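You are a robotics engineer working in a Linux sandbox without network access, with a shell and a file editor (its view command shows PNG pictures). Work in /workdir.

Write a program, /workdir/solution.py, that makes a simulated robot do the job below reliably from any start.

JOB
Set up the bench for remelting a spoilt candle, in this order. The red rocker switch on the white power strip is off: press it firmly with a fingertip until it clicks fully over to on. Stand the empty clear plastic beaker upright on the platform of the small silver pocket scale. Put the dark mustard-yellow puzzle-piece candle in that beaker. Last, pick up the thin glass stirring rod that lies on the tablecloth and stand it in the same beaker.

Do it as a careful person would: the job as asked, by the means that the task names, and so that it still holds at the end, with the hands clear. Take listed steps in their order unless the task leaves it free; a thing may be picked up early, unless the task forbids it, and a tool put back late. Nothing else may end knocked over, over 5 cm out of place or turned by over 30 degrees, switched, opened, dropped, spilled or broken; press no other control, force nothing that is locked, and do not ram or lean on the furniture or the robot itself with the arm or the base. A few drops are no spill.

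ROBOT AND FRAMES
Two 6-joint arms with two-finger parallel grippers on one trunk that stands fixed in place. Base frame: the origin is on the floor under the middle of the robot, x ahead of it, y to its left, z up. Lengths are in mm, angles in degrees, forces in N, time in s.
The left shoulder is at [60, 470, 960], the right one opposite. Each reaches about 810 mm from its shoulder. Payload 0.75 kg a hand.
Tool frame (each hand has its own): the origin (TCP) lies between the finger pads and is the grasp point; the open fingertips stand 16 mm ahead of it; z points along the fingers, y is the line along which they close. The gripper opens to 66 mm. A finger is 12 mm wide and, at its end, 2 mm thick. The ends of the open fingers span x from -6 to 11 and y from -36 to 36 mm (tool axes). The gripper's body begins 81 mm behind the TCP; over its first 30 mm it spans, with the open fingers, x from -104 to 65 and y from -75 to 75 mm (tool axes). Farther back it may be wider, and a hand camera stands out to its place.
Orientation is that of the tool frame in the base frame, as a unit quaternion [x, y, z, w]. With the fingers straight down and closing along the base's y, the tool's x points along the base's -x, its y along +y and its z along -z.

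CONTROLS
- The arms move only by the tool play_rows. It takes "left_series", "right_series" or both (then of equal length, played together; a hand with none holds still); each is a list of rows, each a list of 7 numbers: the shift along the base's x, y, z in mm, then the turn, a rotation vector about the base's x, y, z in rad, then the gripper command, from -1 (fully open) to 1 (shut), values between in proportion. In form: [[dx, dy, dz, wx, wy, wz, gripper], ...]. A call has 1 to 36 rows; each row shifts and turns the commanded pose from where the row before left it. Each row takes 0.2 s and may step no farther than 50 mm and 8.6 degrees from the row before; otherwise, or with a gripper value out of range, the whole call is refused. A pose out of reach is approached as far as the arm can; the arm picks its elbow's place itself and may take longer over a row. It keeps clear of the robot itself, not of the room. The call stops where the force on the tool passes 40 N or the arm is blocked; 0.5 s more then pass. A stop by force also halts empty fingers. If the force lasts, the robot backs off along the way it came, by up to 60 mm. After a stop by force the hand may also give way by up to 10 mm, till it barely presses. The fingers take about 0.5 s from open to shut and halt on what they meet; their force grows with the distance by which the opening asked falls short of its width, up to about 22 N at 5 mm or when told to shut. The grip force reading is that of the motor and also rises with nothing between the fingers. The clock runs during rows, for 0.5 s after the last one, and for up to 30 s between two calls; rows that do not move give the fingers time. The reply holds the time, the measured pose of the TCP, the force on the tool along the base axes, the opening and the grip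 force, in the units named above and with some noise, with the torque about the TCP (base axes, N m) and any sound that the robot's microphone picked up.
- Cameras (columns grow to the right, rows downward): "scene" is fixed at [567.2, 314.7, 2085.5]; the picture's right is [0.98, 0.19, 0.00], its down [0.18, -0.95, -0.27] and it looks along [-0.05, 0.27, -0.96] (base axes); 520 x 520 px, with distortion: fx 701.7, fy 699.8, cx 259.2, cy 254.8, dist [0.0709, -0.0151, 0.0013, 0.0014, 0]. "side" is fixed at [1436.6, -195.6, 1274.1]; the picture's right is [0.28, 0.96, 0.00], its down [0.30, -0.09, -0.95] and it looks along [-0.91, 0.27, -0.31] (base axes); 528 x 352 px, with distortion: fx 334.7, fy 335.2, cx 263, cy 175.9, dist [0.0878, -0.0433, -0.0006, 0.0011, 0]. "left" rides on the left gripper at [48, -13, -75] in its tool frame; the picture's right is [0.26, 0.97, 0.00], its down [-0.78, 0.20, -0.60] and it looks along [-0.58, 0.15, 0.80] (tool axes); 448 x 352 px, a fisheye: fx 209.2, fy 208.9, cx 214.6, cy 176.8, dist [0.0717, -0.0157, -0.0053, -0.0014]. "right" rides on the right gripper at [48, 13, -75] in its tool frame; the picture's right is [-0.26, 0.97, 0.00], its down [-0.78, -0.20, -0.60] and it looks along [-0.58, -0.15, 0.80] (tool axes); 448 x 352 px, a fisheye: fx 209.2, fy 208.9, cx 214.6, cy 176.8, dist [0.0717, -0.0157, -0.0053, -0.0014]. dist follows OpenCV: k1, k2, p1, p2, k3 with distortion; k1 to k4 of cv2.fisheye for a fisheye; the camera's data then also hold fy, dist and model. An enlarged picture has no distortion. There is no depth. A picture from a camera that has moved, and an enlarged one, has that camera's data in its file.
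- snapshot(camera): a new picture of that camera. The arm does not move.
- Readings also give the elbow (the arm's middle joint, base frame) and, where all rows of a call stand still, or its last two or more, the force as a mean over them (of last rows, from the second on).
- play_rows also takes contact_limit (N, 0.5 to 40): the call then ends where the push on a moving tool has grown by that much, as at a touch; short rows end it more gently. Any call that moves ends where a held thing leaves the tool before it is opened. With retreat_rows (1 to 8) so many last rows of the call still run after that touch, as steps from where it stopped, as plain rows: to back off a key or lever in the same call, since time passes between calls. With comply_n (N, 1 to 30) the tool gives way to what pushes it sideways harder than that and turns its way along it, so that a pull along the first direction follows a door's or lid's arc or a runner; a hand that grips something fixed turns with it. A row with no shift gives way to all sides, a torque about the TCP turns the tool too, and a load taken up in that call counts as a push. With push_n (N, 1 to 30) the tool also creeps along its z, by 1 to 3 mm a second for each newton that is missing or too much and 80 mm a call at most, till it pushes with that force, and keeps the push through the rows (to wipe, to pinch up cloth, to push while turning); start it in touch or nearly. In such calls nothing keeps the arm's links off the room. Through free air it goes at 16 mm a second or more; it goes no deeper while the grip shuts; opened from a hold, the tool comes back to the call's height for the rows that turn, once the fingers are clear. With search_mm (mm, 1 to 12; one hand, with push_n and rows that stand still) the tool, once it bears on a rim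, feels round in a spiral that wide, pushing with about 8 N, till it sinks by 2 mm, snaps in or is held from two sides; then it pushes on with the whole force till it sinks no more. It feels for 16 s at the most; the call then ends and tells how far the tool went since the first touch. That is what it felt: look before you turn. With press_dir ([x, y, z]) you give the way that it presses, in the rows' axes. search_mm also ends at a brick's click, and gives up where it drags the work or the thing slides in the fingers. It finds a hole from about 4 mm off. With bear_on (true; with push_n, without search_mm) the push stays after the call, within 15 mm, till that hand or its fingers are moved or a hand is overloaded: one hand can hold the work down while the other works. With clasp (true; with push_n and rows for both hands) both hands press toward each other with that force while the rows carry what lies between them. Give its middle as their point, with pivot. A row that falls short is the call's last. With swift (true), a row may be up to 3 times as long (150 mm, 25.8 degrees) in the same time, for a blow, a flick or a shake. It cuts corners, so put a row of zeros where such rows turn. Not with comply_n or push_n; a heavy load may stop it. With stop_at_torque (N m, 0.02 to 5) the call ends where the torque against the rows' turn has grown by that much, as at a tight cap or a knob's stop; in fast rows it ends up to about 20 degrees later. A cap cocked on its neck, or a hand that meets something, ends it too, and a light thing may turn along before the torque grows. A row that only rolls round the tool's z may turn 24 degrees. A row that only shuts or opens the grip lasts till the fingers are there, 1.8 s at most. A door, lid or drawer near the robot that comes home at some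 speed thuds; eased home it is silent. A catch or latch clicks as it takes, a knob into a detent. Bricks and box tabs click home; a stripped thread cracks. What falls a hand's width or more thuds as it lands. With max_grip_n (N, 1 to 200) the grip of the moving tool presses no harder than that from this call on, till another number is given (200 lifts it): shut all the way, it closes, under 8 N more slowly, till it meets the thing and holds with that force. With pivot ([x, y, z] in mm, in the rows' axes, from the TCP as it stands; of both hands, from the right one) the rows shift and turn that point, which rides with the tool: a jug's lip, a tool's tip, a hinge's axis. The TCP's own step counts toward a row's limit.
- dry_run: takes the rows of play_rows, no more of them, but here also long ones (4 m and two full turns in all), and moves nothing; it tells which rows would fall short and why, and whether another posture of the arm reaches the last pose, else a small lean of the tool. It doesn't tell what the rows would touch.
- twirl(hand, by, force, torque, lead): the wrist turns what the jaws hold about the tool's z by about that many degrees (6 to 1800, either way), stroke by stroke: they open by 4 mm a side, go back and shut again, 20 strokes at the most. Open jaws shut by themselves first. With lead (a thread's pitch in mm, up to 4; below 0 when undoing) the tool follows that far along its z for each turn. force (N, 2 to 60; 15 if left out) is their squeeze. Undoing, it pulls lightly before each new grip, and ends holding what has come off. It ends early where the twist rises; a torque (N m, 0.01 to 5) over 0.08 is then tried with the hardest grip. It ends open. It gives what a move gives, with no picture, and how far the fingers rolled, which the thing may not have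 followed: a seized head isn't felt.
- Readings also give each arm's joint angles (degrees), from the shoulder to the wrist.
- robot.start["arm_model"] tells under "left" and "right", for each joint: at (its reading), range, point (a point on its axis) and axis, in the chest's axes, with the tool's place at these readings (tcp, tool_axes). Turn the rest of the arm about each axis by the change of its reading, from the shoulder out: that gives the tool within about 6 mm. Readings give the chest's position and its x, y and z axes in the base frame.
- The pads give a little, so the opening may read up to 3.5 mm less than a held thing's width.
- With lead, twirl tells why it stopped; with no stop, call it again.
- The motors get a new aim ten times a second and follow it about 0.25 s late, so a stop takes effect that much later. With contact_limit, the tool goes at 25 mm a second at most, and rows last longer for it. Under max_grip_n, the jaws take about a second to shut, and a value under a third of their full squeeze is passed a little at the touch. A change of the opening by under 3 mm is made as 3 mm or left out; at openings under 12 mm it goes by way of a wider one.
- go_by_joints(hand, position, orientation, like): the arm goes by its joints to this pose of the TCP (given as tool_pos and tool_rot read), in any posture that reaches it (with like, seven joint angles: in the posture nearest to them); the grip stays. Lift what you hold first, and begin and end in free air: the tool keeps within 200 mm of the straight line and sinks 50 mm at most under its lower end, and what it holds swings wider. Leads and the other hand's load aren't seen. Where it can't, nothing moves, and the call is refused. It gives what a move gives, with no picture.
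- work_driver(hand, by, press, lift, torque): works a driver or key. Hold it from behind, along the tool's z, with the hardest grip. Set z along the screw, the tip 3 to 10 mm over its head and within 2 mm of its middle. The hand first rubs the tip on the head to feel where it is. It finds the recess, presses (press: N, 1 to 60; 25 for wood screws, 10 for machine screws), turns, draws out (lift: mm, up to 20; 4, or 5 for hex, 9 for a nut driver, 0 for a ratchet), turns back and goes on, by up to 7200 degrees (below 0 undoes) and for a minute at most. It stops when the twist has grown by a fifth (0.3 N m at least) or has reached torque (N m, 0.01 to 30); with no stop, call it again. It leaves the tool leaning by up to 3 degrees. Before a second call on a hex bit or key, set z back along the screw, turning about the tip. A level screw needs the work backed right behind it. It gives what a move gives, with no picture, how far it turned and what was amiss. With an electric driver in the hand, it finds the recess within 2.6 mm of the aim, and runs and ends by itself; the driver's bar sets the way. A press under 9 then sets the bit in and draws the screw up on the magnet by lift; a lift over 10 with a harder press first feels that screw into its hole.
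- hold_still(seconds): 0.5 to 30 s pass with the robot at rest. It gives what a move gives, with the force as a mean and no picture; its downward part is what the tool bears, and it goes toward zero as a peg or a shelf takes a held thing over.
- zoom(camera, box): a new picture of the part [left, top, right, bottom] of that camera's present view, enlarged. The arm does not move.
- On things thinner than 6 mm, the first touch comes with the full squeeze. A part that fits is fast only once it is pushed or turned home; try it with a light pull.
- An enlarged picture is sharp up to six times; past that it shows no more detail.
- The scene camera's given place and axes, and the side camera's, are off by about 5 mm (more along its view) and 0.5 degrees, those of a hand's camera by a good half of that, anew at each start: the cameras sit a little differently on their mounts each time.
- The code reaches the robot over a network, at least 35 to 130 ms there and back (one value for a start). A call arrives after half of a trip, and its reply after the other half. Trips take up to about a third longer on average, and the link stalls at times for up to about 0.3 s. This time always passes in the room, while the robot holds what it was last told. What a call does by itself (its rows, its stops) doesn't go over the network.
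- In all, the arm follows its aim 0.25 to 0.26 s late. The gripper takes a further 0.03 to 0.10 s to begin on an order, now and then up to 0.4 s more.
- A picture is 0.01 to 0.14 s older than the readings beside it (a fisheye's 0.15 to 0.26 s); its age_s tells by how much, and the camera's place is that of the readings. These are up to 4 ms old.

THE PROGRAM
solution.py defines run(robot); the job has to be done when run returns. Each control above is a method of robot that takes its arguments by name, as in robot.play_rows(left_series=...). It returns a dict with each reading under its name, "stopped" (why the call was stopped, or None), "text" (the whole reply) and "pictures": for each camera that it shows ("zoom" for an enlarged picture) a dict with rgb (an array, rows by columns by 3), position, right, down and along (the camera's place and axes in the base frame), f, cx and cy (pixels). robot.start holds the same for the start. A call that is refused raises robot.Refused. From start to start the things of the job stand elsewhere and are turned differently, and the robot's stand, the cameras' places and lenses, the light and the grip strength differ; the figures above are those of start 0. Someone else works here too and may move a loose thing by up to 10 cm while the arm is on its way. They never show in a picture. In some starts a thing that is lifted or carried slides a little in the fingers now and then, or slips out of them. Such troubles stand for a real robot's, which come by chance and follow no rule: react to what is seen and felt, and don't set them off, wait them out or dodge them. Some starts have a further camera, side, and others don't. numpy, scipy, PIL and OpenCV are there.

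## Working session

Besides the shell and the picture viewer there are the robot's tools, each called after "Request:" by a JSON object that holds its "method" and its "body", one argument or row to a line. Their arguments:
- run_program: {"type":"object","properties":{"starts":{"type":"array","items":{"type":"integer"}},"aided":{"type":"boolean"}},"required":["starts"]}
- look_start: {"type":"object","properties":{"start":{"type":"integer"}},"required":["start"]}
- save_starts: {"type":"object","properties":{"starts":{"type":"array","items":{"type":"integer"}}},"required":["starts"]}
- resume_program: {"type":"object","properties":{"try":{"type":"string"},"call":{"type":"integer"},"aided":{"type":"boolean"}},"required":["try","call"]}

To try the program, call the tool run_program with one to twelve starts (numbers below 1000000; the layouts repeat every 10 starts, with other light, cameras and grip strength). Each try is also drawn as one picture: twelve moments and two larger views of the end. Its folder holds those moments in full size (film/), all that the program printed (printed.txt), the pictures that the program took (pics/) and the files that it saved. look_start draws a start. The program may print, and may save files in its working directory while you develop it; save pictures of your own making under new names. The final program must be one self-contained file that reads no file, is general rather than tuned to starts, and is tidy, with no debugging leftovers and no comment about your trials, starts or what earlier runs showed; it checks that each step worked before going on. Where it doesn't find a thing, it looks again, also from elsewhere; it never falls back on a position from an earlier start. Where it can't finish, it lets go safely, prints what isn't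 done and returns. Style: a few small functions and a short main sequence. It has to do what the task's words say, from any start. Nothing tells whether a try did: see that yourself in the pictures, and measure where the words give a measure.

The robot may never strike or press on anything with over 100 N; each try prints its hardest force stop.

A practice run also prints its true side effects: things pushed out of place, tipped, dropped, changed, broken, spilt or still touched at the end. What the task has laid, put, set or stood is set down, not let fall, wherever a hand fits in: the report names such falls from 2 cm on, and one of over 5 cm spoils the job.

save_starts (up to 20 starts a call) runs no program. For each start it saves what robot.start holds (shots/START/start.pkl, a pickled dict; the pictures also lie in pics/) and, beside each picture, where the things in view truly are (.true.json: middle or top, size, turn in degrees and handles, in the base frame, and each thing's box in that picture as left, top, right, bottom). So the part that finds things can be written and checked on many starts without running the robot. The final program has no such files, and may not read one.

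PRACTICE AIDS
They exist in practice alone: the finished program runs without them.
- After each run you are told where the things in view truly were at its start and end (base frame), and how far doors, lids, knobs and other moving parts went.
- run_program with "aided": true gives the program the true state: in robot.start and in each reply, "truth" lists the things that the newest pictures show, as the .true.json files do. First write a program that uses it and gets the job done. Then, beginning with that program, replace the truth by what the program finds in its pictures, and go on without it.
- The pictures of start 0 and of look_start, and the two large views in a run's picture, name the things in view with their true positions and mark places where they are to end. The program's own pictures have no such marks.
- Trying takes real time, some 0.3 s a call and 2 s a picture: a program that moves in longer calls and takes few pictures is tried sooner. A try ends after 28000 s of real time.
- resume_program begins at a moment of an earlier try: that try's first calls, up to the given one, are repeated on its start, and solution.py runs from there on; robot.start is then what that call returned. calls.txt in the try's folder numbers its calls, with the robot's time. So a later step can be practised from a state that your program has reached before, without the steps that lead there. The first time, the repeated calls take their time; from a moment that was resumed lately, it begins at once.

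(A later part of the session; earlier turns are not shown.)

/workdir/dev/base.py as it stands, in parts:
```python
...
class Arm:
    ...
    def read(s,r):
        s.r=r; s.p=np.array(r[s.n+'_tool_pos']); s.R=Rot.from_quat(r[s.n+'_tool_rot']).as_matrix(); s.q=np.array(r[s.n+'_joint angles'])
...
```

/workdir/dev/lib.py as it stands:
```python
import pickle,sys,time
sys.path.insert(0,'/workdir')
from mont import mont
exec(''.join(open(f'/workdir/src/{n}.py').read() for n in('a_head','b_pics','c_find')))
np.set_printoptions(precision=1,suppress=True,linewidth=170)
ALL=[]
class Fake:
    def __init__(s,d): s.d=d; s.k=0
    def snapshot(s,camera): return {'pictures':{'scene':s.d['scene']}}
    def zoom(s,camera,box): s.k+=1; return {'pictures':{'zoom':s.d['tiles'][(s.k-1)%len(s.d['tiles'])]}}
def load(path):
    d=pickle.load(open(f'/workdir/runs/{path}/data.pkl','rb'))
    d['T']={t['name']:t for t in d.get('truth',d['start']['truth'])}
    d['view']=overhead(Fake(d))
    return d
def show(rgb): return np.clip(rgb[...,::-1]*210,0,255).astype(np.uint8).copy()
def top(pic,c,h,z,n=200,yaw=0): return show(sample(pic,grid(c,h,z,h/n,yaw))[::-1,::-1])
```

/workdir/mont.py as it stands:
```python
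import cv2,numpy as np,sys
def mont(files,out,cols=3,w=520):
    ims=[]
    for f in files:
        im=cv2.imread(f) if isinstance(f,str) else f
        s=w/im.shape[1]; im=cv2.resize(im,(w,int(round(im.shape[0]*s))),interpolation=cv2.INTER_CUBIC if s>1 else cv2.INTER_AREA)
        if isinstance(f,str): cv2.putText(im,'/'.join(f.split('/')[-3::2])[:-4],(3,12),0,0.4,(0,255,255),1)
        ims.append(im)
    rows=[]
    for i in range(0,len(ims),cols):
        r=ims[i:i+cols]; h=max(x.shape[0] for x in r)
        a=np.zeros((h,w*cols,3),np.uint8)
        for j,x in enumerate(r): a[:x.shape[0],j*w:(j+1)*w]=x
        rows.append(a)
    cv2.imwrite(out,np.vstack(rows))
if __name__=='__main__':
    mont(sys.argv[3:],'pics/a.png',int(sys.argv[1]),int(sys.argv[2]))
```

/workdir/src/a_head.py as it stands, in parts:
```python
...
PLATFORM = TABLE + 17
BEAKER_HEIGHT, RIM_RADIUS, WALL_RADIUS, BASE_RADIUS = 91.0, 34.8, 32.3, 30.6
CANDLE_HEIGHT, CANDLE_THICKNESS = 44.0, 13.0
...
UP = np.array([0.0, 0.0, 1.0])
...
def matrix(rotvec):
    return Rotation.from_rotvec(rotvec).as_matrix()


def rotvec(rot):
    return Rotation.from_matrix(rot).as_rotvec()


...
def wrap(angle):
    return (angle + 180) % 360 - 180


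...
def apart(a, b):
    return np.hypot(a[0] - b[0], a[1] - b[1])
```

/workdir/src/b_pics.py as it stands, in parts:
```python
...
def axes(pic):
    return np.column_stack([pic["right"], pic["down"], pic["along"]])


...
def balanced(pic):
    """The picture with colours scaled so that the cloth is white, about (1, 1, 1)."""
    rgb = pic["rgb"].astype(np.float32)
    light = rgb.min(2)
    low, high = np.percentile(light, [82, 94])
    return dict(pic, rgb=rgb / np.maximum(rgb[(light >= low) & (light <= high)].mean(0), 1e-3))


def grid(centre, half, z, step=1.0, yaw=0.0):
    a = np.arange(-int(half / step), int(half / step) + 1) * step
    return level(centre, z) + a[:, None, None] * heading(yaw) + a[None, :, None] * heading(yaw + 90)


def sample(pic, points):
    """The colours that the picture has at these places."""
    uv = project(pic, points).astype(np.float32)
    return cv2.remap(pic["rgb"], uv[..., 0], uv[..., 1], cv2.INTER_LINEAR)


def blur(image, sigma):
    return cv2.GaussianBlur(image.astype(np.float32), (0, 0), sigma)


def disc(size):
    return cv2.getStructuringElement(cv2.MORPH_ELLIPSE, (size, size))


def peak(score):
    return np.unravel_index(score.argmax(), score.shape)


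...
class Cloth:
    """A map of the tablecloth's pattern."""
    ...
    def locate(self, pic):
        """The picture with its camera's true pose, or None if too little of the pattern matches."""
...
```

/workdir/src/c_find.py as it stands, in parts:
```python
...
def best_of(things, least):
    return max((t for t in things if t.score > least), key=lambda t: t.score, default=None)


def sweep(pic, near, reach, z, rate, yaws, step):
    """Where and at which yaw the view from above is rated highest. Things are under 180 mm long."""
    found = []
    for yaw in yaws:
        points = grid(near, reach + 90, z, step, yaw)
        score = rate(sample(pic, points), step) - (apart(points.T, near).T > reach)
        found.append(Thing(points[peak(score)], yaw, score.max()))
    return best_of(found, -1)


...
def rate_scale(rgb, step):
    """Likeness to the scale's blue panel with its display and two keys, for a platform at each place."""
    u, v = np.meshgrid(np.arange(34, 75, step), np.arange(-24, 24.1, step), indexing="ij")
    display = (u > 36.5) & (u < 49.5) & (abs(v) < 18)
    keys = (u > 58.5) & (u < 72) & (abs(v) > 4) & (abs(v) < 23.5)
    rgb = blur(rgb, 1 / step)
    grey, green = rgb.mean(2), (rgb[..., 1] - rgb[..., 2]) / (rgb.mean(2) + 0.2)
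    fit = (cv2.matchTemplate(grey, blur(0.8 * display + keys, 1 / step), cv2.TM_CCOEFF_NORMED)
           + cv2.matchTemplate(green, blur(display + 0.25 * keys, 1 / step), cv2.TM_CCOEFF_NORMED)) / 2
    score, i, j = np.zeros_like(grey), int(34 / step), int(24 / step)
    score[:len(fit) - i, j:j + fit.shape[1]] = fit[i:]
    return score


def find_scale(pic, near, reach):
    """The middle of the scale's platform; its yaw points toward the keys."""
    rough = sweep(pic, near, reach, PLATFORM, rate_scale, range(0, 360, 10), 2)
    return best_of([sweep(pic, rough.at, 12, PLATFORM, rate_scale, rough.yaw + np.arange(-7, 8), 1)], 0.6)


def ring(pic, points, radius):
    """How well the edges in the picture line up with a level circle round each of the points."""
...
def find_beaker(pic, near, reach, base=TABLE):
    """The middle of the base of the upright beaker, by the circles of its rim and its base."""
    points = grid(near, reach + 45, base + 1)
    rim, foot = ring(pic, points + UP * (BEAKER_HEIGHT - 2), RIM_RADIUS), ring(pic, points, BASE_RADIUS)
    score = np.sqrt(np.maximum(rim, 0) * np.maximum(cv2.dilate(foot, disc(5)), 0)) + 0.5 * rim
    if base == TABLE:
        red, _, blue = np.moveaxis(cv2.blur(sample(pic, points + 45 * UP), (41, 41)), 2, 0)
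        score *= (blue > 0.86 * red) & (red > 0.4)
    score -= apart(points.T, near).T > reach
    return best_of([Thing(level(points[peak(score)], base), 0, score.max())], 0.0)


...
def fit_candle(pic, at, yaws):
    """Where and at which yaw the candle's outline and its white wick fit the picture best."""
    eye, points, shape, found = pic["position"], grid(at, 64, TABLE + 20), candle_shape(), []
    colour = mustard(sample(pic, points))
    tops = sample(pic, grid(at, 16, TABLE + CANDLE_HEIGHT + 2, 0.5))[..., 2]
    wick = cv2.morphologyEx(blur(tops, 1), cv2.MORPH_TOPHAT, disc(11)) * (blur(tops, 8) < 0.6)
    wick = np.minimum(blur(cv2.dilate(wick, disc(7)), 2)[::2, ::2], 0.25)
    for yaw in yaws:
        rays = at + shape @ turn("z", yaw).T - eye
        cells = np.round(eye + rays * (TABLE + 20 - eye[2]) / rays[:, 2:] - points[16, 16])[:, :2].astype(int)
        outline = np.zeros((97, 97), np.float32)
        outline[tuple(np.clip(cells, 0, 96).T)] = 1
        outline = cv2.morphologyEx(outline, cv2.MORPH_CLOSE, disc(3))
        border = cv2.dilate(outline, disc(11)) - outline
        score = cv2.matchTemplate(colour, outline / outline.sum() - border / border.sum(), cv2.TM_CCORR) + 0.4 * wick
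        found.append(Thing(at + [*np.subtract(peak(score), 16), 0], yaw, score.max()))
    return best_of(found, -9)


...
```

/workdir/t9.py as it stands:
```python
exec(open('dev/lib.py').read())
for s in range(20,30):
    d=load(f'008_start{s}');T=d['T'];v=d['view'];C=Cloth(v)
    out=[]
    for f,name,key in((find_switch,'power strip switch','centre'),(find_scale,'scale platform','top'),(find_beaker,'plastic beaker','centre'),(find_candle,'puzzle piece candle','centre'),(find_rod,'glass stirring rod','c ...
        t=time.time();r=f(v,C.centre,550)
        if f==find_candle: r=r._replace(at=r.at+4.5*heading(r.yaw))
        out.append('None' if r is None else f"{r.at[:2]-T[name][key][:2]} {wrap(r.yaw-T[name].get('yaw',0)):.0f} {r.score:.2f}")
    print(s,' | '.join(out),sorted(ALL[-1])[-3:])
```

```bash
cd /workdir && python3 - <<'E'
p='src/c_find.py'; s=open(p).read()
s=s.replace('''def sweep(''','''def outside(points, near, reach):
    """Which of the points lie beyond the area searched, or beyond the reach of both arms."""
    x, y = points[..., 0], points[..., 1]
    return (np.hypot(x - near[0], y - near[1]) > reach) | (np.hypot(x - SHOULDER[0], abs(y) - SHOULDER[1]) > 800)


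def likeness(image, pattern, noise):
    """The correlation with the pattern at each place; faint contrast counts for little."""
    even = np.full_like(pattern, 1 / pattern.size)
    mean, square = (cv2.matchTemplate(power, even, cv2.TM_CCORR) for power in (image, image ** 2))
    shared = cv2.matchTemplate(image, (pattern - pattern.mean()) * even / pattern.std(), cv2.TM_CCORR)
    return shared / np.sqrt(np.maximum(square - mean ** 2, 0) + noise ** 2)


def sweep(''')
s=s.replace("- (apart(points.T, near).T > reach)","- 9 * outside(points, near, reach)").replace("score -= apart(points.T, near).T > reach","score -= 9 * outside(points, near, reach)")
s=s.replace('''    fit = (cv2.matchTemplate(grey, blur(0.8 * display + keys, 1 / step), cv2.TM_CCOEFF_NORMED)
           + cv2.matchTemplate(green, blur(display + 0.25 * keys, 1 / step), cv2.TM_CCOEFF_NORMED)) / 2
''','''    fit = (likeness(grey, blur(0.8 * display + keys, 1 / step), 0.02)
           + likeness(green, blur(display + 0.25 * keys, 1 / step), 0.015)) / 2
''')
s=s.replace("return best_of(found, -1)","return max(found, key=lambda t: t.score)").replace("return best_of(found, -9)","return max(found, key=lambda t: t.score)")
open(p,'w').write(s)
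p='src/a_head.py'; s=open(p).read()
s=s.replace("UP = np","SHOULDER = np.array([60.0, 470.0, 960.0])\nUP = np")
open(p,'w').write(s)
E
python3 t9.py
cat > t11.py <<'E'
exec(open('dev/lib.py').read())
F={'power strip switch':find_switch,'pocket scale':find_scale,'plastic beaker':find_beaker,'puzzle piece candle':find_candle,'glass stirring rod':find_rod}
for s in (3,6):
    d=load(f'006_start{s}');T=d['T'];v=d['view'];C=Cloth(v)
    W={k:f(v,T[k]['centre'],100) for k,f in F.items()}
    for e in d['log']:
        t=time.time();p=C.locate(balanced(e['pic']));t=time.time()-t
        if p is None: print(s,e['n'],e['name'],'no fix');continue
        w=W[e['name']];r=F[e['name']](p,w.at,120)
        print(s,e['n'],e['name'],p['good'],round(t,1),'None' if r is None else f"{r.at[:2]-w.at[:2]} {wrap(r.yaw-w.yaw):.0f} {r.score:.2f}")
E
python3 t11.py
```

```text
20 [ 11.1 -17.3] 45 0.65 | [ 10.8 -14.1] -90 0.93 | [  9.6 -12.3] 144 0.65 | [  9.1 -12.4] -2 0.98 | [28.5  5.6] 92 0.86 [0.5, 0.55, 0.98]
21 [-3.6  0.3] 0 0.65 | [-2.6 -1.2] -90 0.91 | [-5.6 -0.2] 34 0.81 | [-1.9 -2.6] 2 0.96 | [-3.6 -0.2] 90 0.89 [0.27, 0.36, 0.96]
22 [1.2 2.9] 0 0.61 | [3.2 1.9] -90 0.90 | [0.2 1.9] -112 0.77 | [1.3 1.4] 2 0.99 | [2.2 2.9] 90 0.88 [0.37, 0.38, 0.99]
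23 [  1.6 -11.6] 0 0.69 | [  2.1 -14.1] -90 0.92 | [  0.1 -12.1] 159 0.70 | [  3.2 -16. ] -3 0.91 | [  1.1 -13.1] 90 0.89 [0.41, 0.44, 0.91]
24 [-10.4   3.9] 0 0.62 | [-10.4   3.9] -90 0.91 | [-11.4   2.9] 129 0.88 | [-12.    4.4] -1 0.92 | [-11.4   6.9] 90 0.88 [0.59, 0.62, 0.92]
25 [5.1 2.7] 0 0.62 | [5.6 3.7] -90 0.90 | [1.6 3.7] 18 0.87 | [5.7 4.6] 0 0.93 | [5.6 5.7] 90 0.88 [0.58, 0.62, 0.93]
26 [  1.8 -17. ] 0 0.63 | [  2.8 -16. ] -90 0.92 | [  0.8 -15. ] 148 0.83 | [  1.8 -15.7] -1 0.90 | [  2.8 -14. ] 90 0.88 [0.37, 0.41, 0.9]
27 [0.5 3.3] 0 0.66 | [0.5 1.3] -90 0.90 | [-2.5  0.3] -41 0.81 | [0.3 2.5] 1 0.99 | [0.5 4.3] 90 0.88 [0.27, 0.37, 0.99]
28 [-9.1  3. ] 0 0.62 | [-6.7  3.5] -89 0.91 | [-3.6  1.5] 80 0.79 | [-7.1  1.4] 3 0.94 | [-6.6  3.5] 90 0.88 [0.33, 0.36, 0.94]
29 [ 9.8 -9.8] 0 0.63 | [ 12.8 -11.3] -90 0.91 | [ 11.8 -13.3] 170 0.76 | [ 10.9 -12. ] -1 0.96 | [ 12.8 -10.3] 90 0.89 [0.27, 0.36, 0.96]
3 left power strip switch no fix
3 left power strip switch no fix
3 left power strip switch 6 0.2 [-0.5  1.5] 0 0.76
3 left power strip switch 8 0.2 [1.1 0.6] 3 0.59
3 left pocket scale 22 0.3 [ 1. -1.] -1 0.90
3 left pocket scale 19 0.3 [ 1. -1.] -1 0.90
3 left pocket scale 14 0.3 [-0. -1.] -1 0.90
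3 left pocket scale 16 0.3 [ 1. -1.] -1 0.88
3 left glass stirring rod 22 0.3 [-3. -1.] 1 0.84
3 left glass stirring rod 17 0.3 [-3. -1.] 1 0.77
3 left glass stirring rod 19 0.3 [34.  -1.1] 0 0.81
3 left glass stirring rod 18 0.3 [15. -1.] 1 0.74
3 right plastic beaker 22 0.3 [107.  11.] 0 0.68
3 right plastic beaker 19 0.3 [-1. -7.] 0 0.64
3 right plastic beaker 18 0.3 [-2. -6.] 0 0.73
3 right plastic beaker 18 0.3 [ 4. -5.] 0 0.65
3 right pocket scale 15 0.3 None
3 right pocket scale 13 0.3 [1. 1.] 1 0.71
3 right pocket scale 11 0.3 [-0. -2.] -1 0.88
3 right pocket scale 13 0.3 [ 0. -1.] 0 0.90
3 right puzzle piece candle 19 0.3 [0.4 0.2] 4 0.89
3 right puzzle piece candle 18 0.3 [0.8 1. ] 2 0.91
3 right puzzle piece candle 18 0.3 [0.5 1. ] 4 0.87
3 right puzzle piece candle 14 0.3 [ 0.4 -0.6] 4 0.91
3 right glass stirring rod 18 0.3 [-5.  -0.1] 0 0.79
3 right glass stirring rod 13 0.2 [-0. -0.] 0 0.72
3 right glass stirring rod 11 0.2 [-5. -1.] 1 0.70
3 right glass stirring rod 22 0.2 [29.  -0.9] 0 0.79
6 left power strip switch no fix
6 left power strip switch 6 0.3 [-0.5 -0.5] 0 0.75
6 left power strip switch 6 0.3 [-0.5 -1.5] 0 0.76
6 left power strip switch 12 0.3 [0.5 0. ] 0 0.69
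6 left plastic beaker 29 0.3 [3. 5.] 0 0.63
6 left plastic beaker 25 0.4 [2. 1.] 0 0.72
6 left plastic beaker 18 0.3 [ 3. -2.] 0 0.70
6 left plastic beaker 22 0.3 [ 2. -1.] 0 0.65
6 left pocket scale 25 0.3 None
6 left pocket scale 21 0.4 None
6 left pocket scale 27 0.3 [ 0. -2.] -1 0.68
6 left pocket scale 17 0.3 None
6 left puzzle piece candle 20 0.3 [ 0.6 -0.4] 4 0.84
6 left puzzle piece candle 17 0.3 [ 0.1 -0.1] 4 0.78
6 left puzzle piece candle 13 0.3 [ 0.  -0.3] 4 0.49
6 left puzzle piece candle 10 0.3 [-0.4  0.5] 2 0.85
6 left glass stirring rod no fix
6 left glass stirring rod no fix
6 left glass stirring rod 6 0.3 [-3. -1.] 1 0.59
6 left glass stirring rod no fix
6 right plastic beaker 24 0.3 [ 39. -22.] 0 0.78
6 right plastic beaker 22 0.3 [ 39. -22.] 0 0.63
6 right plastic beaker 15 0.3 [ 39. -21.] 0 0.75
6 right plastic beaker 18 0.4 [ 43. -23.] 0 0.60
6 right puzzle piece candle 32 0.3 [-0.4  0. ] 2 0.98
6 right puzzle piece candle 29 0.3 [-0.2  0.7] 0 0.95
6 right puzzle piece candle 20 0.3 [-0.5  0.6] 2 0.98
6 right puzzle piece candle 15 0.3 [-0.  -0.5] 0 0.92
6 right glass stirring rod 10 0.3 [56. -1.] -1 0.43
6 right glass stirring rod 9 0.2 [14.  0.] -0 0.38
6 right glass stirring rod 7 0.2 [1. 0.] 0 0.51
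6 right glass stirring rod 15 0.3 [29.  -0.1] 0 0.73
```

```bash
cd /workdir && cat > t12.py <<'E'
exec(open('dev/lib.py').read())
ims=[]
def ov(p,b,z,r):
    im=sample(p,grid(b.at,50,z,0.25))[::-1,::-1]
    im=show((im-np.median(im))*3+0.7)
    for a in range(0,360,20): cv2.circle(im,(int(200+4*r*np.cos(np.radians(a))),int(200+4*r*np.sin(np.radians(a)))),2,(0,0,255),-1)
    return im
for s in (3,6):
    d=load(f'006_start{s}');T=d['T'];v=d['view'];C=Cloth(v)
    w=find_beaker(v,T['plastic beaker']['centre'],100)
    ims+=[ov(v,w,850,RIM_RADIUS),ov(v,w,761,BASE_RADIUS)]
    for e in [e for e in d['log'] if e['name']=='plastic beaker'][1:4]:
        p=C.locate(balanced(e['pic']))
        r=find_beaker(p,w.at,60); print(p['position'],r.at-w.at)
        ims+=[ov(p,r,850,RIM_RADIUS),ov(p,r,761,BASE_RADIUS)]
mont(ims,'pics/a.png',4,401)
E
python3 t12.py
```

```text
[ 425.9 -127.   971.4] [-1. -7.  0.]
[ 442.  -149.5  974.5] [-2. -6.  0.]
[432.6 -76.5 970.3] [ 4. -5.  0.]
[405.9  57.  959.9] [2. 1. 0.]
[397.1  35.  966.2] [ 3. -2.  0.]
[446.2  74.2 973.1] [ 2. -1.  0.]
```

View /workdir/pics/a.png

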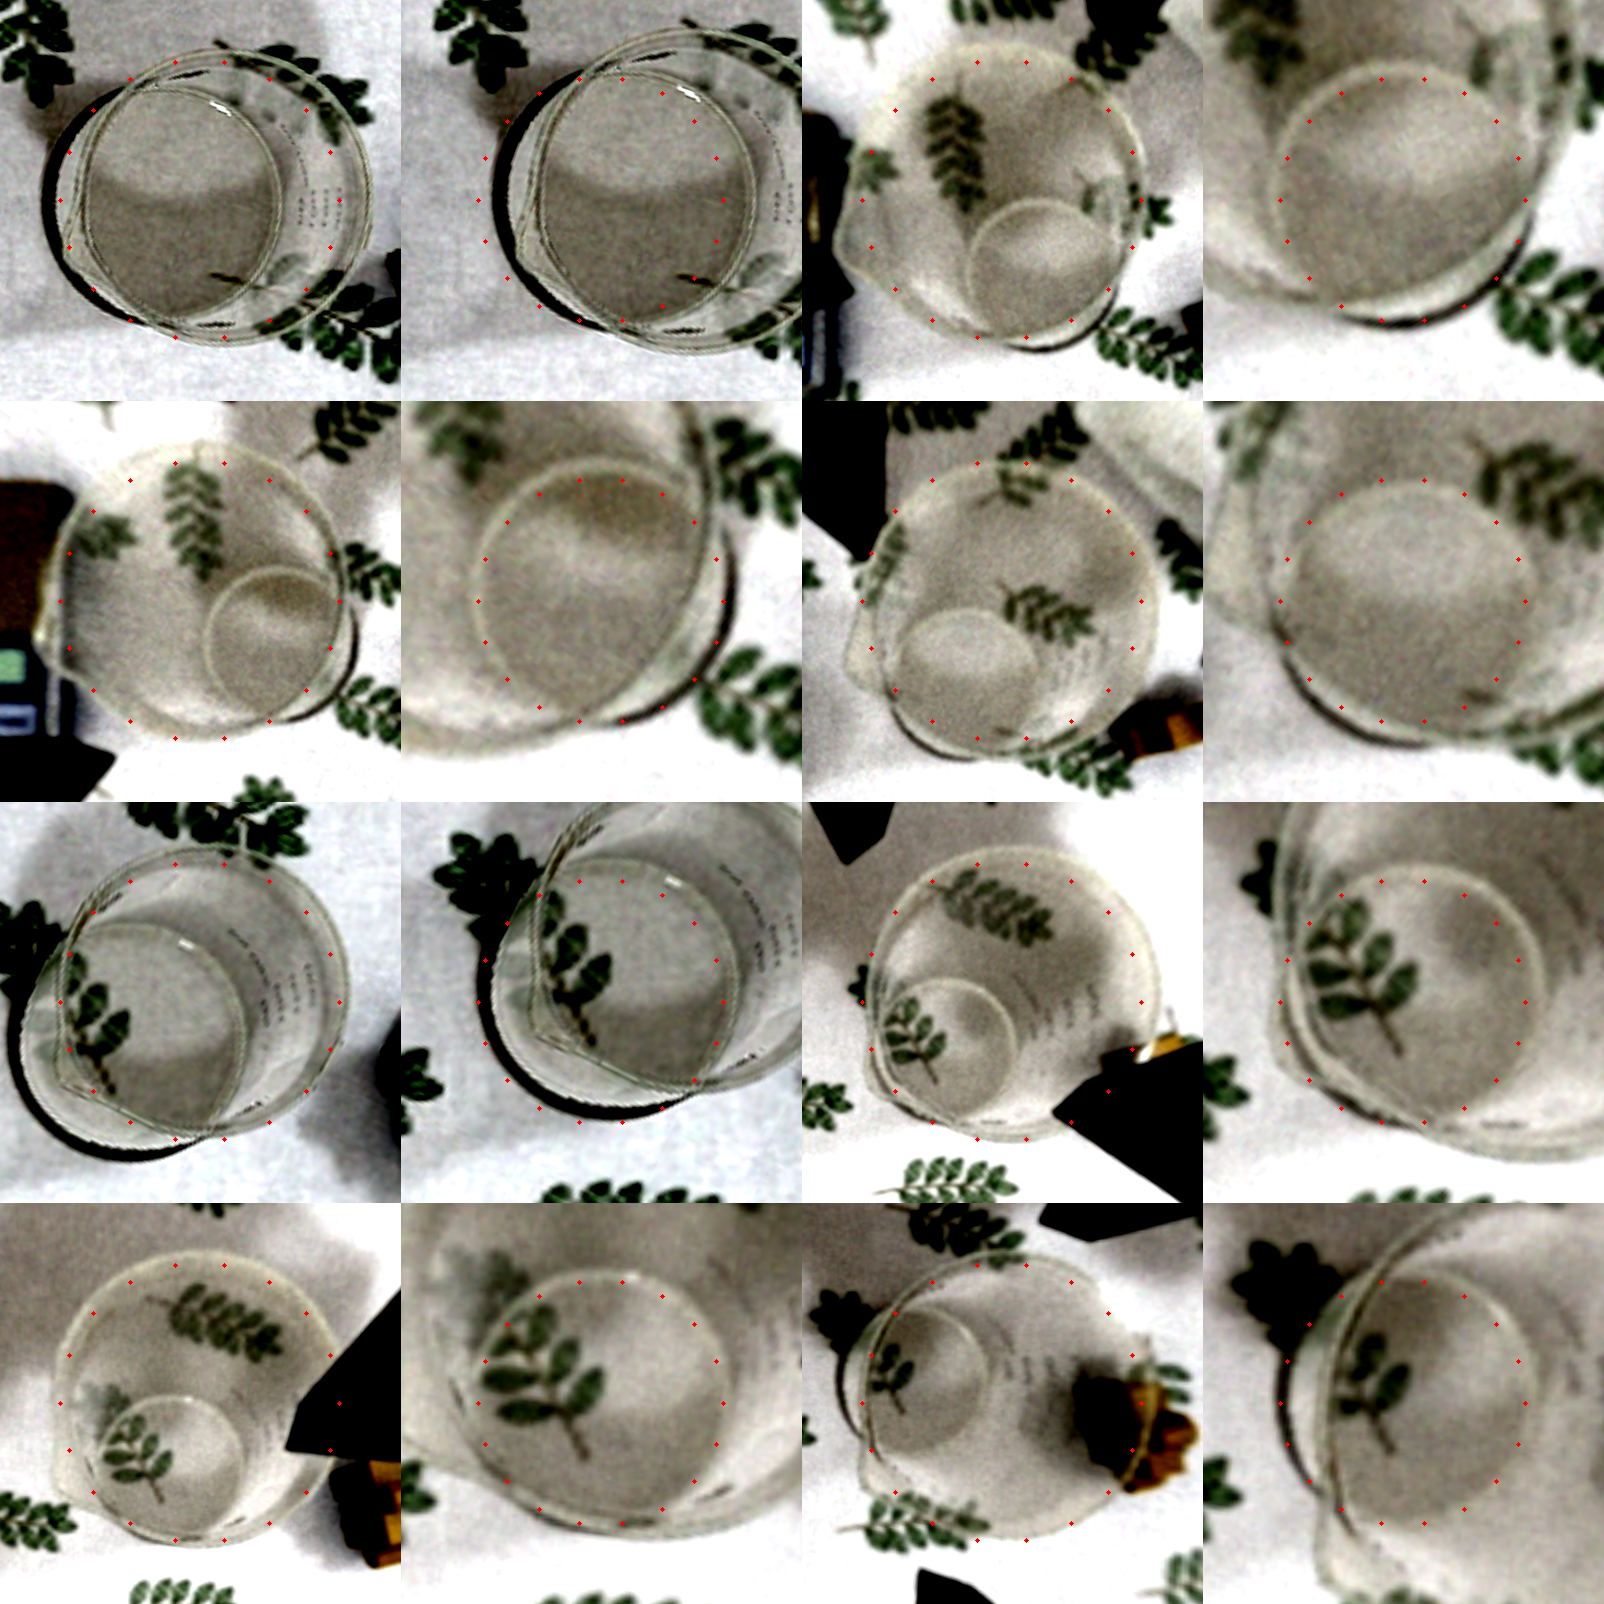

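```bash
cd /workdir && cat > t13.py <<'E'
exec(open('dev/lib.py').read())
np.set_printoptions(precision=2)
P=[]
for s in range(20,30,2):
    d=load(f'008_start{s}');P.append((d['view'],d['T']['plastic beaker']['centre']))
for s in (3,6):
    d=load(f'006_start{s}');C=Cloth(d['view'])
    for e in [e for e in d['log'] if e['name']=='plastic beaker'][:4]:
        P.append((C.locate(balanced(e['pic'])),d['T']['plastic beaker']['centre']))
for z,rs in((851,np.arange(32,39.1,0.5)),(761,np.arange(29,35.1,0.5))):
    print(z,rs)
    for p,c in P:
        G=grid(c,70,z); print(np.array([ring(p,G,r)[45:-45,45:-45].max() for r in rs]))
E
python3 t13.py
```

```text
851 [32.  32.5 33.  33.5 34.  34.5 35.  35.5 36.  36.5 37.  37.5 38.  38.5 39. ]
[0.43 0.46 0.47 0.46 0.43 0.41 0.44 0.49 0.54 0.55 0.52 0.47 0.39 0.34 0.3 ]
[0.41 0.44 0.44 0.46 0.46 0.48 0.51 0.58 0.61 0.63 0.6  0.55 0.46 0.38 0.35]
[0.57 0.55 0.55 0.58 0.61 0.63 0.62 0.64 0.67 0.66 0.65 0.66 0.65 0.6  0.55]
[0.63 0.62 0.59 0.55 0.5  0.49 0.52 0.56 0.6  0.61 0.6  0.59 0.56 0.52 0.48]
[0.48 0.5  0.51 0.5  0.51 0.52 0.53 0.56 0.59 0.59 0.56 0.51 0.43 0.4  0.39]
[0.38 0.4  0.41 0.43 0.43 0.42 0.41 0.44 0.47 0.48 0.46 0.44 0.43 0.41 0.39]
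[0.42 0.42 0.41 0.41 0.41 0.4  0.42 0.44 0.46 0.47 0.48 0.46 0.43 0.39 0.39]
[0.37 0.42 0.44 0.44 0.44 0.45 0.44 0.44 0.45 0.5  0.51 0.49 0.43 0.36 0.35]
[0.32 0.33 0.33 0.35 0.39 0.41 0.43 0.43 0.43 0.48 0.5  0.5  0.49 0.46 0.42]
[0.4  0.38 0.38 0.41 0.44 0.45 0.45 0.42 0.42 0.43 0.42 0.4  0.37 0.34 0.33]
[0.48 0.47 0.47 0.46 0.44 0.45 0.45 0.47 0.48 0.49 0.49 0.46 0.42 0.38 0.36]
[0.42 0.43 0.43 0.42 0.42 0.47 0.5  0.49 0.49 0.47 0.47 0.44 0.39 0.31 0.25]
[0.33 0.33 0.35 0.37 0.39 0.4  0.39 0.38 0.41 0.41 0.38 0.36 0.34 0.34 0.34]
761 [29.  29.5 30.  30.5 31.  31.5 32.  32.5 33.  33.5 34.  34.5 35. ]
[0.41 0.44 0.45 0.45 0.48 0.51 0.54 0.55 0.54 0.49 0.41 0.36 0.36]
[0.47 0.51 0.54 0.56 0.59 0.59 0.57 0.54 0.5  0.46 0.44 0.42 0.39]
[0.56 0.58 0.6  0.6  0.64 0.66 0.67 0.68 0.66 0.64 0.63 0.61 0.58]
[0.61 0.67 0.7  0.7  0.68 0.71 0.71 0.69 0.65 0.61 0.62 0.61 0.6 ]
[0.5  0.51 0.56 0.61 0.63 0.64 0.64 0.63 0.62 0.59 0.55 0.5  0.49]
[0.44 0.46 0.48 0.48 0.53 0.55 0.56 0.54 0.53 0.55 0.55 0.52 0.48]
[0.46 0.46 0.48 0.5  0.52 0.55 0.56 0.54 0.53 0.55 0.55 0.52 0.48]
[0.54 0.6  0.62 0.61 0.58 0.58 0.58 0.59 0.57 0.55 0.53 0.5  0.46]
[0.36 0.41 0.46 0.48 0.5  0.53 0.52 0.5  0.54 0.55 0.54 0.52 0.49]
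[0.37 0.43 0.48 0.5  0.5  0.52 0.53 0.56 0.59 0.61 0.6  0.58 0.54]
[0.53 0.56 0.57 0.61 0.63 0.64 0.62 0.61 0.61 0.61 0.59 0.57 0.53]
[0.36 0.42 0.48 0.54 0.58 0.58 0.55 0.55 0.58 0.61 0.6  0.56 0.49]
[0.44 0.48 0.5  0.53 0.55 0.54 0.52 0.53 0.53 0.52 0.49 0.45 0.44]
```

```bash
cd /workdir && cat > t14.py <<'E'
exec(open('dev/lib.py').read())
import os
if not os.path.exists('pics/bk.pkl'):
    P=[]
    for s in range(20,30):
        d=load(f'008_start{s}');T=d['T'];v=d['view']
        sc=find_scale(v,T['scale platform']['top'],40)
        P.append((v,np.array(T['plastic beaker']['centre'])+sc.at-T['scale platform']['top']))
    for s in (3,6):
        d=load(f'006_start{s}');C=Cloth(d['view']);T=d['T']
        sc=find_scale(d['view'],T['scale platform']['top'],40)
        for e in [e for e in d['log'] if e['name']=='plastic beaker'][:4]:
            P.append((C.locate(balanced(e['pic'])),np.array(T['plastic beaker']['centre'])+sc.at-T['scale platform']['top']))
    pickle.dump(P,open('pics/bk.pkl','wb'))
P=pickle.load(open('pics/bk.pkl','rb'))
def field(rgb,mode,eps,sg):
    g=blur(rgb.mean(2),sg)
    ok=cv2.erode(g,disc(5))>0.2
    if mode=='grad':
        s=cv2.Sobel(g,-1,0,1)+1j*cv2.Sobel(g,-1,1,0); return s**2/(abs(s)**2+eps**2)*ok
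    if mode=='hp':
        g=g-blur(g,2.0)
        s=cv2.Sobel(g,-1,0,1)+1j*cv2.Sobel(g,-1,1,0); return s**2/(abs(s)**2+eps**2)*ok
    if mode=='hess':
        a,b,c=cv2.Sobel(g,-1,0,2),cv2.Sobel(g,-1,2,0),cv2.Sobel(g,-1,1,1)
        h=((a-b)+2j*c)*np.sign(a+b); return h*abs(h)/(abs(h)**2+eps**2)*ok
    if mode=='energy':
        a,b,c=cv2.Sobel(g,-1,0,2),cv2.Sobel(g,-1,2,0),cv2.Sobel(g,-1,1,1)
        g=g-blur(g,2.0)
        s=cv2.Sobel(g,-1,0,1)+1j*cv2.Sobel(g,-1,1,0)
        h=((a-b)+2j*c)*(a+b)+s*s; return h/(abs(h)+eps**2)*ok
def ring2(F,rs,sg):
    span=np.arange(-41,42);o=span[:,None]+1j*span
    w=sum(k*np.exp(-0.5*((abs(o)-r)/sg)**2) for r,k in rs); w/=w.sum()
    k=np.exp(2j*np.angle(o))*w
    return sum(cv2.filter2D(np.float32(p(F)),-1,np.float32(p(k))) for p in(np.real,np.imag))
for mode,eps,sg in(('grad',.07,.6),('hp',.03,.6),('hp',.06,.6),('hess',.03,.6),('energy',.04,.6),('energy',.08,.6),('energy',.04,1)):
  for rim in([(36.3,1)],[(36.3,1),(33.3,.6)]):
    E=[];M=[];M2=[];S=[]
    for p,c in P:
        G=grid(c,160,761)
        a=ring2(field(sample(p,G+UP*90),mode,eps,sg),rim,.9);b=ring2(field(sample(p,G),mode,eps,sg),[(32,1)],1.2)
        s=np.sqrt(np.maximum(a,0)*np.maximum(b,0))[45:-45,45:-45];G=G[45:-45,45:-45]
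        k=peak(s);E.append((G[k]-c)[:2]);D=np.hypot(*(G-G[k])[...,:2].transpose(2,0,1));M.append(s[D>4].max()/s.max());M2.append(s[D>15].max());S.append(s.max())
    print(mode,eps,sg,len(rim),'near %.2f/%.2f far %.2f minscore %.2f'%(np.mean(M),max(M),max(M2),min(S)),' '.join('%d,%d'%tuple(np.round(e)) for e in E))
E
python3 t14.py
```

```text
grad 0.07 0.6 1 near 0.75/0.87 far 0.33 minscore 0.46 -3,1 -1,-2 -1,0 0,-1 -1,0 -1,2 -1,2 -1,-2 1,-1 0,-2 -2,-1 -1,-1 -2,-1 0,-3 -1,0 0,-1 -2,-1 0,-2
grad 0.07 0.6 2 near 0.82/0.91 far 0.34 minscore 0.41 -3,1 -1,-1 -1,1 0,0 -1,0 -2,2 -1,2 -1,-1 1,0 0,-1 -1,-2 -1,-1 -2,-1 0,-3 -1,1 0,0 0,-1 0,-2
hp 0.03 0.6 1 near 0.82/0.95 far 0.27 minscore 0.43 -3,1 -1,-2 -1,1 1,-1 -1,0 -2,2 -1,2 -2,-2 0,0 0,-2 -2,-2 -2,-1 -2,-1 0,-2 0,-1 0,-1 -1,0 0,-2
hp 0.03 0.6 2 near 0.86/0.95 far 0.26 minscore 0.41 -2,0 -1,-2 -1,1 1,-1 -1,1 -2,2 0,2 -1,-1 0,0 0,-2 -1,-2 -2,-1 -1,-1 0,-3 0,-1 1,-2 1,-2 0,-2
hp 0.06 0.6 1 near 0.79/0.91 far 0.23 minscore 0.38 -3,1 -1,-2 -1,1 0,0 -1,1 -2,2 -1,2 -2,-2 0,0 0,-2 -2,-2 -2,-1 -2,-1 0,-2 0,-2 0,-1 -1,0 0,-2
hp 0.06 0.6 2 near 0.84/0.91 far 0.23 minscore 0.35 -3,1 -1,-2 -1,0 1,-1 -1,1 -2,2 -1,2 -2,-2 0,-1 0,-2 -1,-2 -2,-1 -2,-1 0,-3 0,-2 1,-2 0,-1 0,-2
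hess 0.03 0.6 1 near 0.77/0.90 far 0.23 minscore 0.42 -2,0 -1,-2 -1,0 0,-1 -2,0 -2,2 -2,2 -1,-1 0,-1 0,-2 -1,-3 -1,-2 -1,-2 -1,-2 -1,-1 0,-2 0,-1 -1,-2
hess 0.03 0.6 2 near 0.82/0.93 far 0.24 minscore 0.40 -2,0 0,-1 -1,0 0,-1 -2,0 -1,2 -1,1 -1,-2 0,-1 0,-2 -1,-3 -2,-2 -1,-2 -1,-2 -1,-1 -1,-2 -1,-1 0,-1
energy 0.04 0.6 1 near 0.80/0.91 far 0.29 minscore 0.56 -3,1 -1,-2 -1,0 0,-1 -1,0 -2,2 -1,1 -1,-1 0,0 0,-2 -1,-2 -1,-1 -1,-2 -1,-2 0,-2 0,-1 0,-1 -1,-2
energy 0.04 0.6 2 near 0.84/0.93 far 0.28 minscore 0.52 -2,0 -1,-2 -1,0 1,-1 -1,0 -1,2 -1,1 -1,-1 0,0 0,-2 -1,-2 -2,-2 -1,-2 -1,-2 0,-1 0,-1 0,-1 -1,-2
energy 0.08 0.6 1 near 0.76/0.90 far 0.25 minscore 0.45 -3,1 -1,-2 -1,0 0,-1 -1,0 -2,2 -1,1 -1,-1 0,0 0,-2 -2,-2 -2,-1 -2,-2 -1,-2 0,-2 0,-1 0,-1 -1,-2
energy 0.08 0.6 2 near 0.80/0.87 far 0.25 minscore 0.41 -2,0 -1,-2 -1,0 0,-1 -1,1 -2,2 -1,1 -1,-1 0,0 0,-2 -1,-2 -2,-2 -2,-2 -1,-2 0,-2 0,-1 0,-1 -1,-2
energy 0.04 1 1 near 0.81/0.93 far 0.29 minscore 0.51 -2,1 -1,-2 -1,1 1,-1 -1,0 -1,2 -1,1 -1,-2 1,-1 0,-2 -2,-2 -2,-1 -2,-1 -1,-2 0,-1 0,-1 0,-1 -1,-2
energy 0.04 1 2 near 0.85/0.93 far 0.29 minscore 0.49 -2,0 -1,-2 -1,1 1,-1 -1,1 -1,2 0,1 -1,-2 1,-1 0,-2 -1,-2 -2,-1 -2,-1 -1,-3 0,-1 0,-1 0,-1 -1,-2
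```

```bash
cd /workdir && python3 - <<'E'
p='src/a_head.py'; s=open(p).read()
s=s.replace("91.0, 34.8, 32.3, 30.6","91.0, 36.3, 33.5, 32.0")
open(p,'w').write(s)
p='src/c_find.py'; s=open(p).read()
s=s.replace('''ring(pic, points + UP * (BEAKER_HEIGHT - 2), RIM_RADIUS)''','''ring(pic, points + UP * (BEAKER_HEIGHT - 1), RIM_RADIUS)''')
s=s.replace('''np.sqrt(np.maximum(rim, 0) * np.maximum(cv2.dilate(foot, disc(5)), 0)) + 0.5 * rim''','''np.sqrt(np.maximum(rim, 0) * np.maximum(foot, 0))''')
open(p,'w').write(s)
E
cat > t15.py <<'E'
exec(open('dev/lib.py').read())
def chain(model,q):
    R,t=np.eye(3),np.array([0,0,960.]);out=[]
    for i in(0,1,3,4,5,6):
        a,p=np.array(model['axis'][i]),np.array(model['point'][i])
        out.append((R@a,R@p+t)); M=matrix(a*np.radians(q[i]-model['at'][i]))
        t=t+R@(p-M@p);R=R@M
    return out
def skew(v): return np.cross(np.eye(3),v)
for s in (3,6):
    d=load(f'006_start{s}');C=Cloth(d['view'])
    for n in('left','right'):
        A=[];B=[];N=[]
        for e in d['log']:
            if e['n']!=n: continue
            p=C.locate(balanced(e['pic']))
            if p is None or p['good']<8: continue
            r=e['r'];R=Rotation.from_quat(r[n+'_tool_rot']).as_matrix();c=e['pic']['position']
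            ch=chain(d['start']['arm_model'][n],r[n+'_joint angles'])
            J=np.array([np.r_[np.cross(a,c-pt),a*150] for a,pt in ch]).T*np.radians(3)
            G=J*np.array([np.cross(c-pt,UP)@a for a,pt in ch])/500*0.3
            W=np.vstack([np.eye(3)*10,np.zeros((3,3))]);W[2,2]=2
            Tl=np.array([np.r_[np.cross(a,c-[450,100,760]),a*150] for a in np.eye(3)]).T*0.007
            Mo=np.vstack([R*4,np.zeros((3,3))]);Mr=np.vstack([np.zeros((3,3)),R*150*0.005])
            A.append(np.hstack([J,W,Tl,Mo,Mr,G]));B.append(np.r_[p['position']-c,150*rotvec(axes(p)@axes(e['pic']).T)]);N.append(e['name'])
        A=np.array(A);B=np.array(B)
        for k in(18,24):
            a=A[...,:k]
            def fit(m):
                X=a[m].reshape(-1,k);return np.linalg.solve(X.T@X+np.eye(k),X.T@B[m].ravel())
            x=fit(np.ones(len(A),bool));res=B-a@x
            loo=np.array([B[i]-a[i]@fit(np.array([m!=N[i] for m in N])) for i in range(len(N))])
            print(s,n,len(A),k,'raw',B.std(0),'res',res.std(0),'max',abs(res).max(0),'leave-thing-out max',abs(loo).max(0),'dq',x[:6]*3)
E
python3 t15.py
```

```text
3 left 9 18 raw [2.4 1.6 0.9 0.7 0.6 0.5] res [0.7 1.  0.5 0.4 0.5 0.4] max [1.2 2.5 0.9 0.7 1.1 0.6] leave-thing-out max [2.4 3.9 1.9 1.1 1.2 0.8] dq [-0.1  1.2 -3.5  1.2  1.5  0.5]
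3 left 9 24 raw [2.4 1.6 0.9 0.7 0.6 0.5] res [0.7 1.  0.4 0.3 0.5 0.4] max [1.2 2.4 0.8 0.6 1.2 0.7] leave-thing-out max [2.4 3.8 1.8 1.  1.3 0.8] dq [-0.1  1.7 -3.2  1.2  1.4  0.5]
3 right 16 18 raw [2.6 2.  1.5 1.  1.3 0.6] res [0.6 0.8 0.4 0.3 0.3 0.2] max [1.3 1.4 1.  0.7 0.8 0.4] leave-thing-out max [2.4 3.6 1.1 0.8 0.9 0.4] dq [-1.5 -0.1 -0.7  2.8 -0.4 -2.7]
3 right 16 24 raw [2.6 2.  1.5 1.  1.3 0.6] res [0.6 0.8 0.4 0.3 0.3 0.2] max [1.2 1.5 1.  0.7 0.8 0.4] leave-thing-out max [2.4 3.9 1.2 0.8 0.9 0.4] dq [-1.5 -0.3 -0.6  2.8 -0.4 -2.7]
6 left 13 18 raw [3.3 3.  1.9 1.8 0.4 1. ] res [1.1 1.4 0.5 0.2 0.3 0.5] max [2.5 3.6 1.  0.5 1.  1.4] leave-thing-out max [8.7 6.7 2.5 0.3 0.9 1.5] dq [-0.9  0.4 -1.5  0.9  4.7 -1.5]
6 left 13 24 raw [3.3 3.  1.9 1.8 0.4 1. ] res [1.1 1.4 0.4 0.2 0.3 0.5] max [2.5 3.6 1.  0.5 1.  1.4] leave-thing-out max [8.6 6.7 2.7 0.4 0.8 1.5] dq [-0.9  0.5 -1.3  1.   4.8 -1.5]
6 right 11 18 raw [1.7 0.9 2.1 1.7 0.5 1.3] res [0.3 0.5 0.7 0.3 0.1 0.4] max [0.9 0.9 2.1 0.6 0.3 1. ] leave-thing-out max [0.7 1.5 2.2 0.8 0.4 1.1] dq [ 1.7  0.2 -0.1 -5.7 -1.3  0.2]
6 right 11 24 raw [1.7 0.9 2.1 1.7 0.5 1.3] res [0.4 0.5 0.6 0.3 0.2 0.4] max [0.9 0.8 1.6 0.6 0.3 1. ] leave-thing-out max [0.8 1.4 1.9 0.8 0.4 1.1] dq [ 1.8 -0.7 -0.  -5.9 -1.4  0.3]
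```

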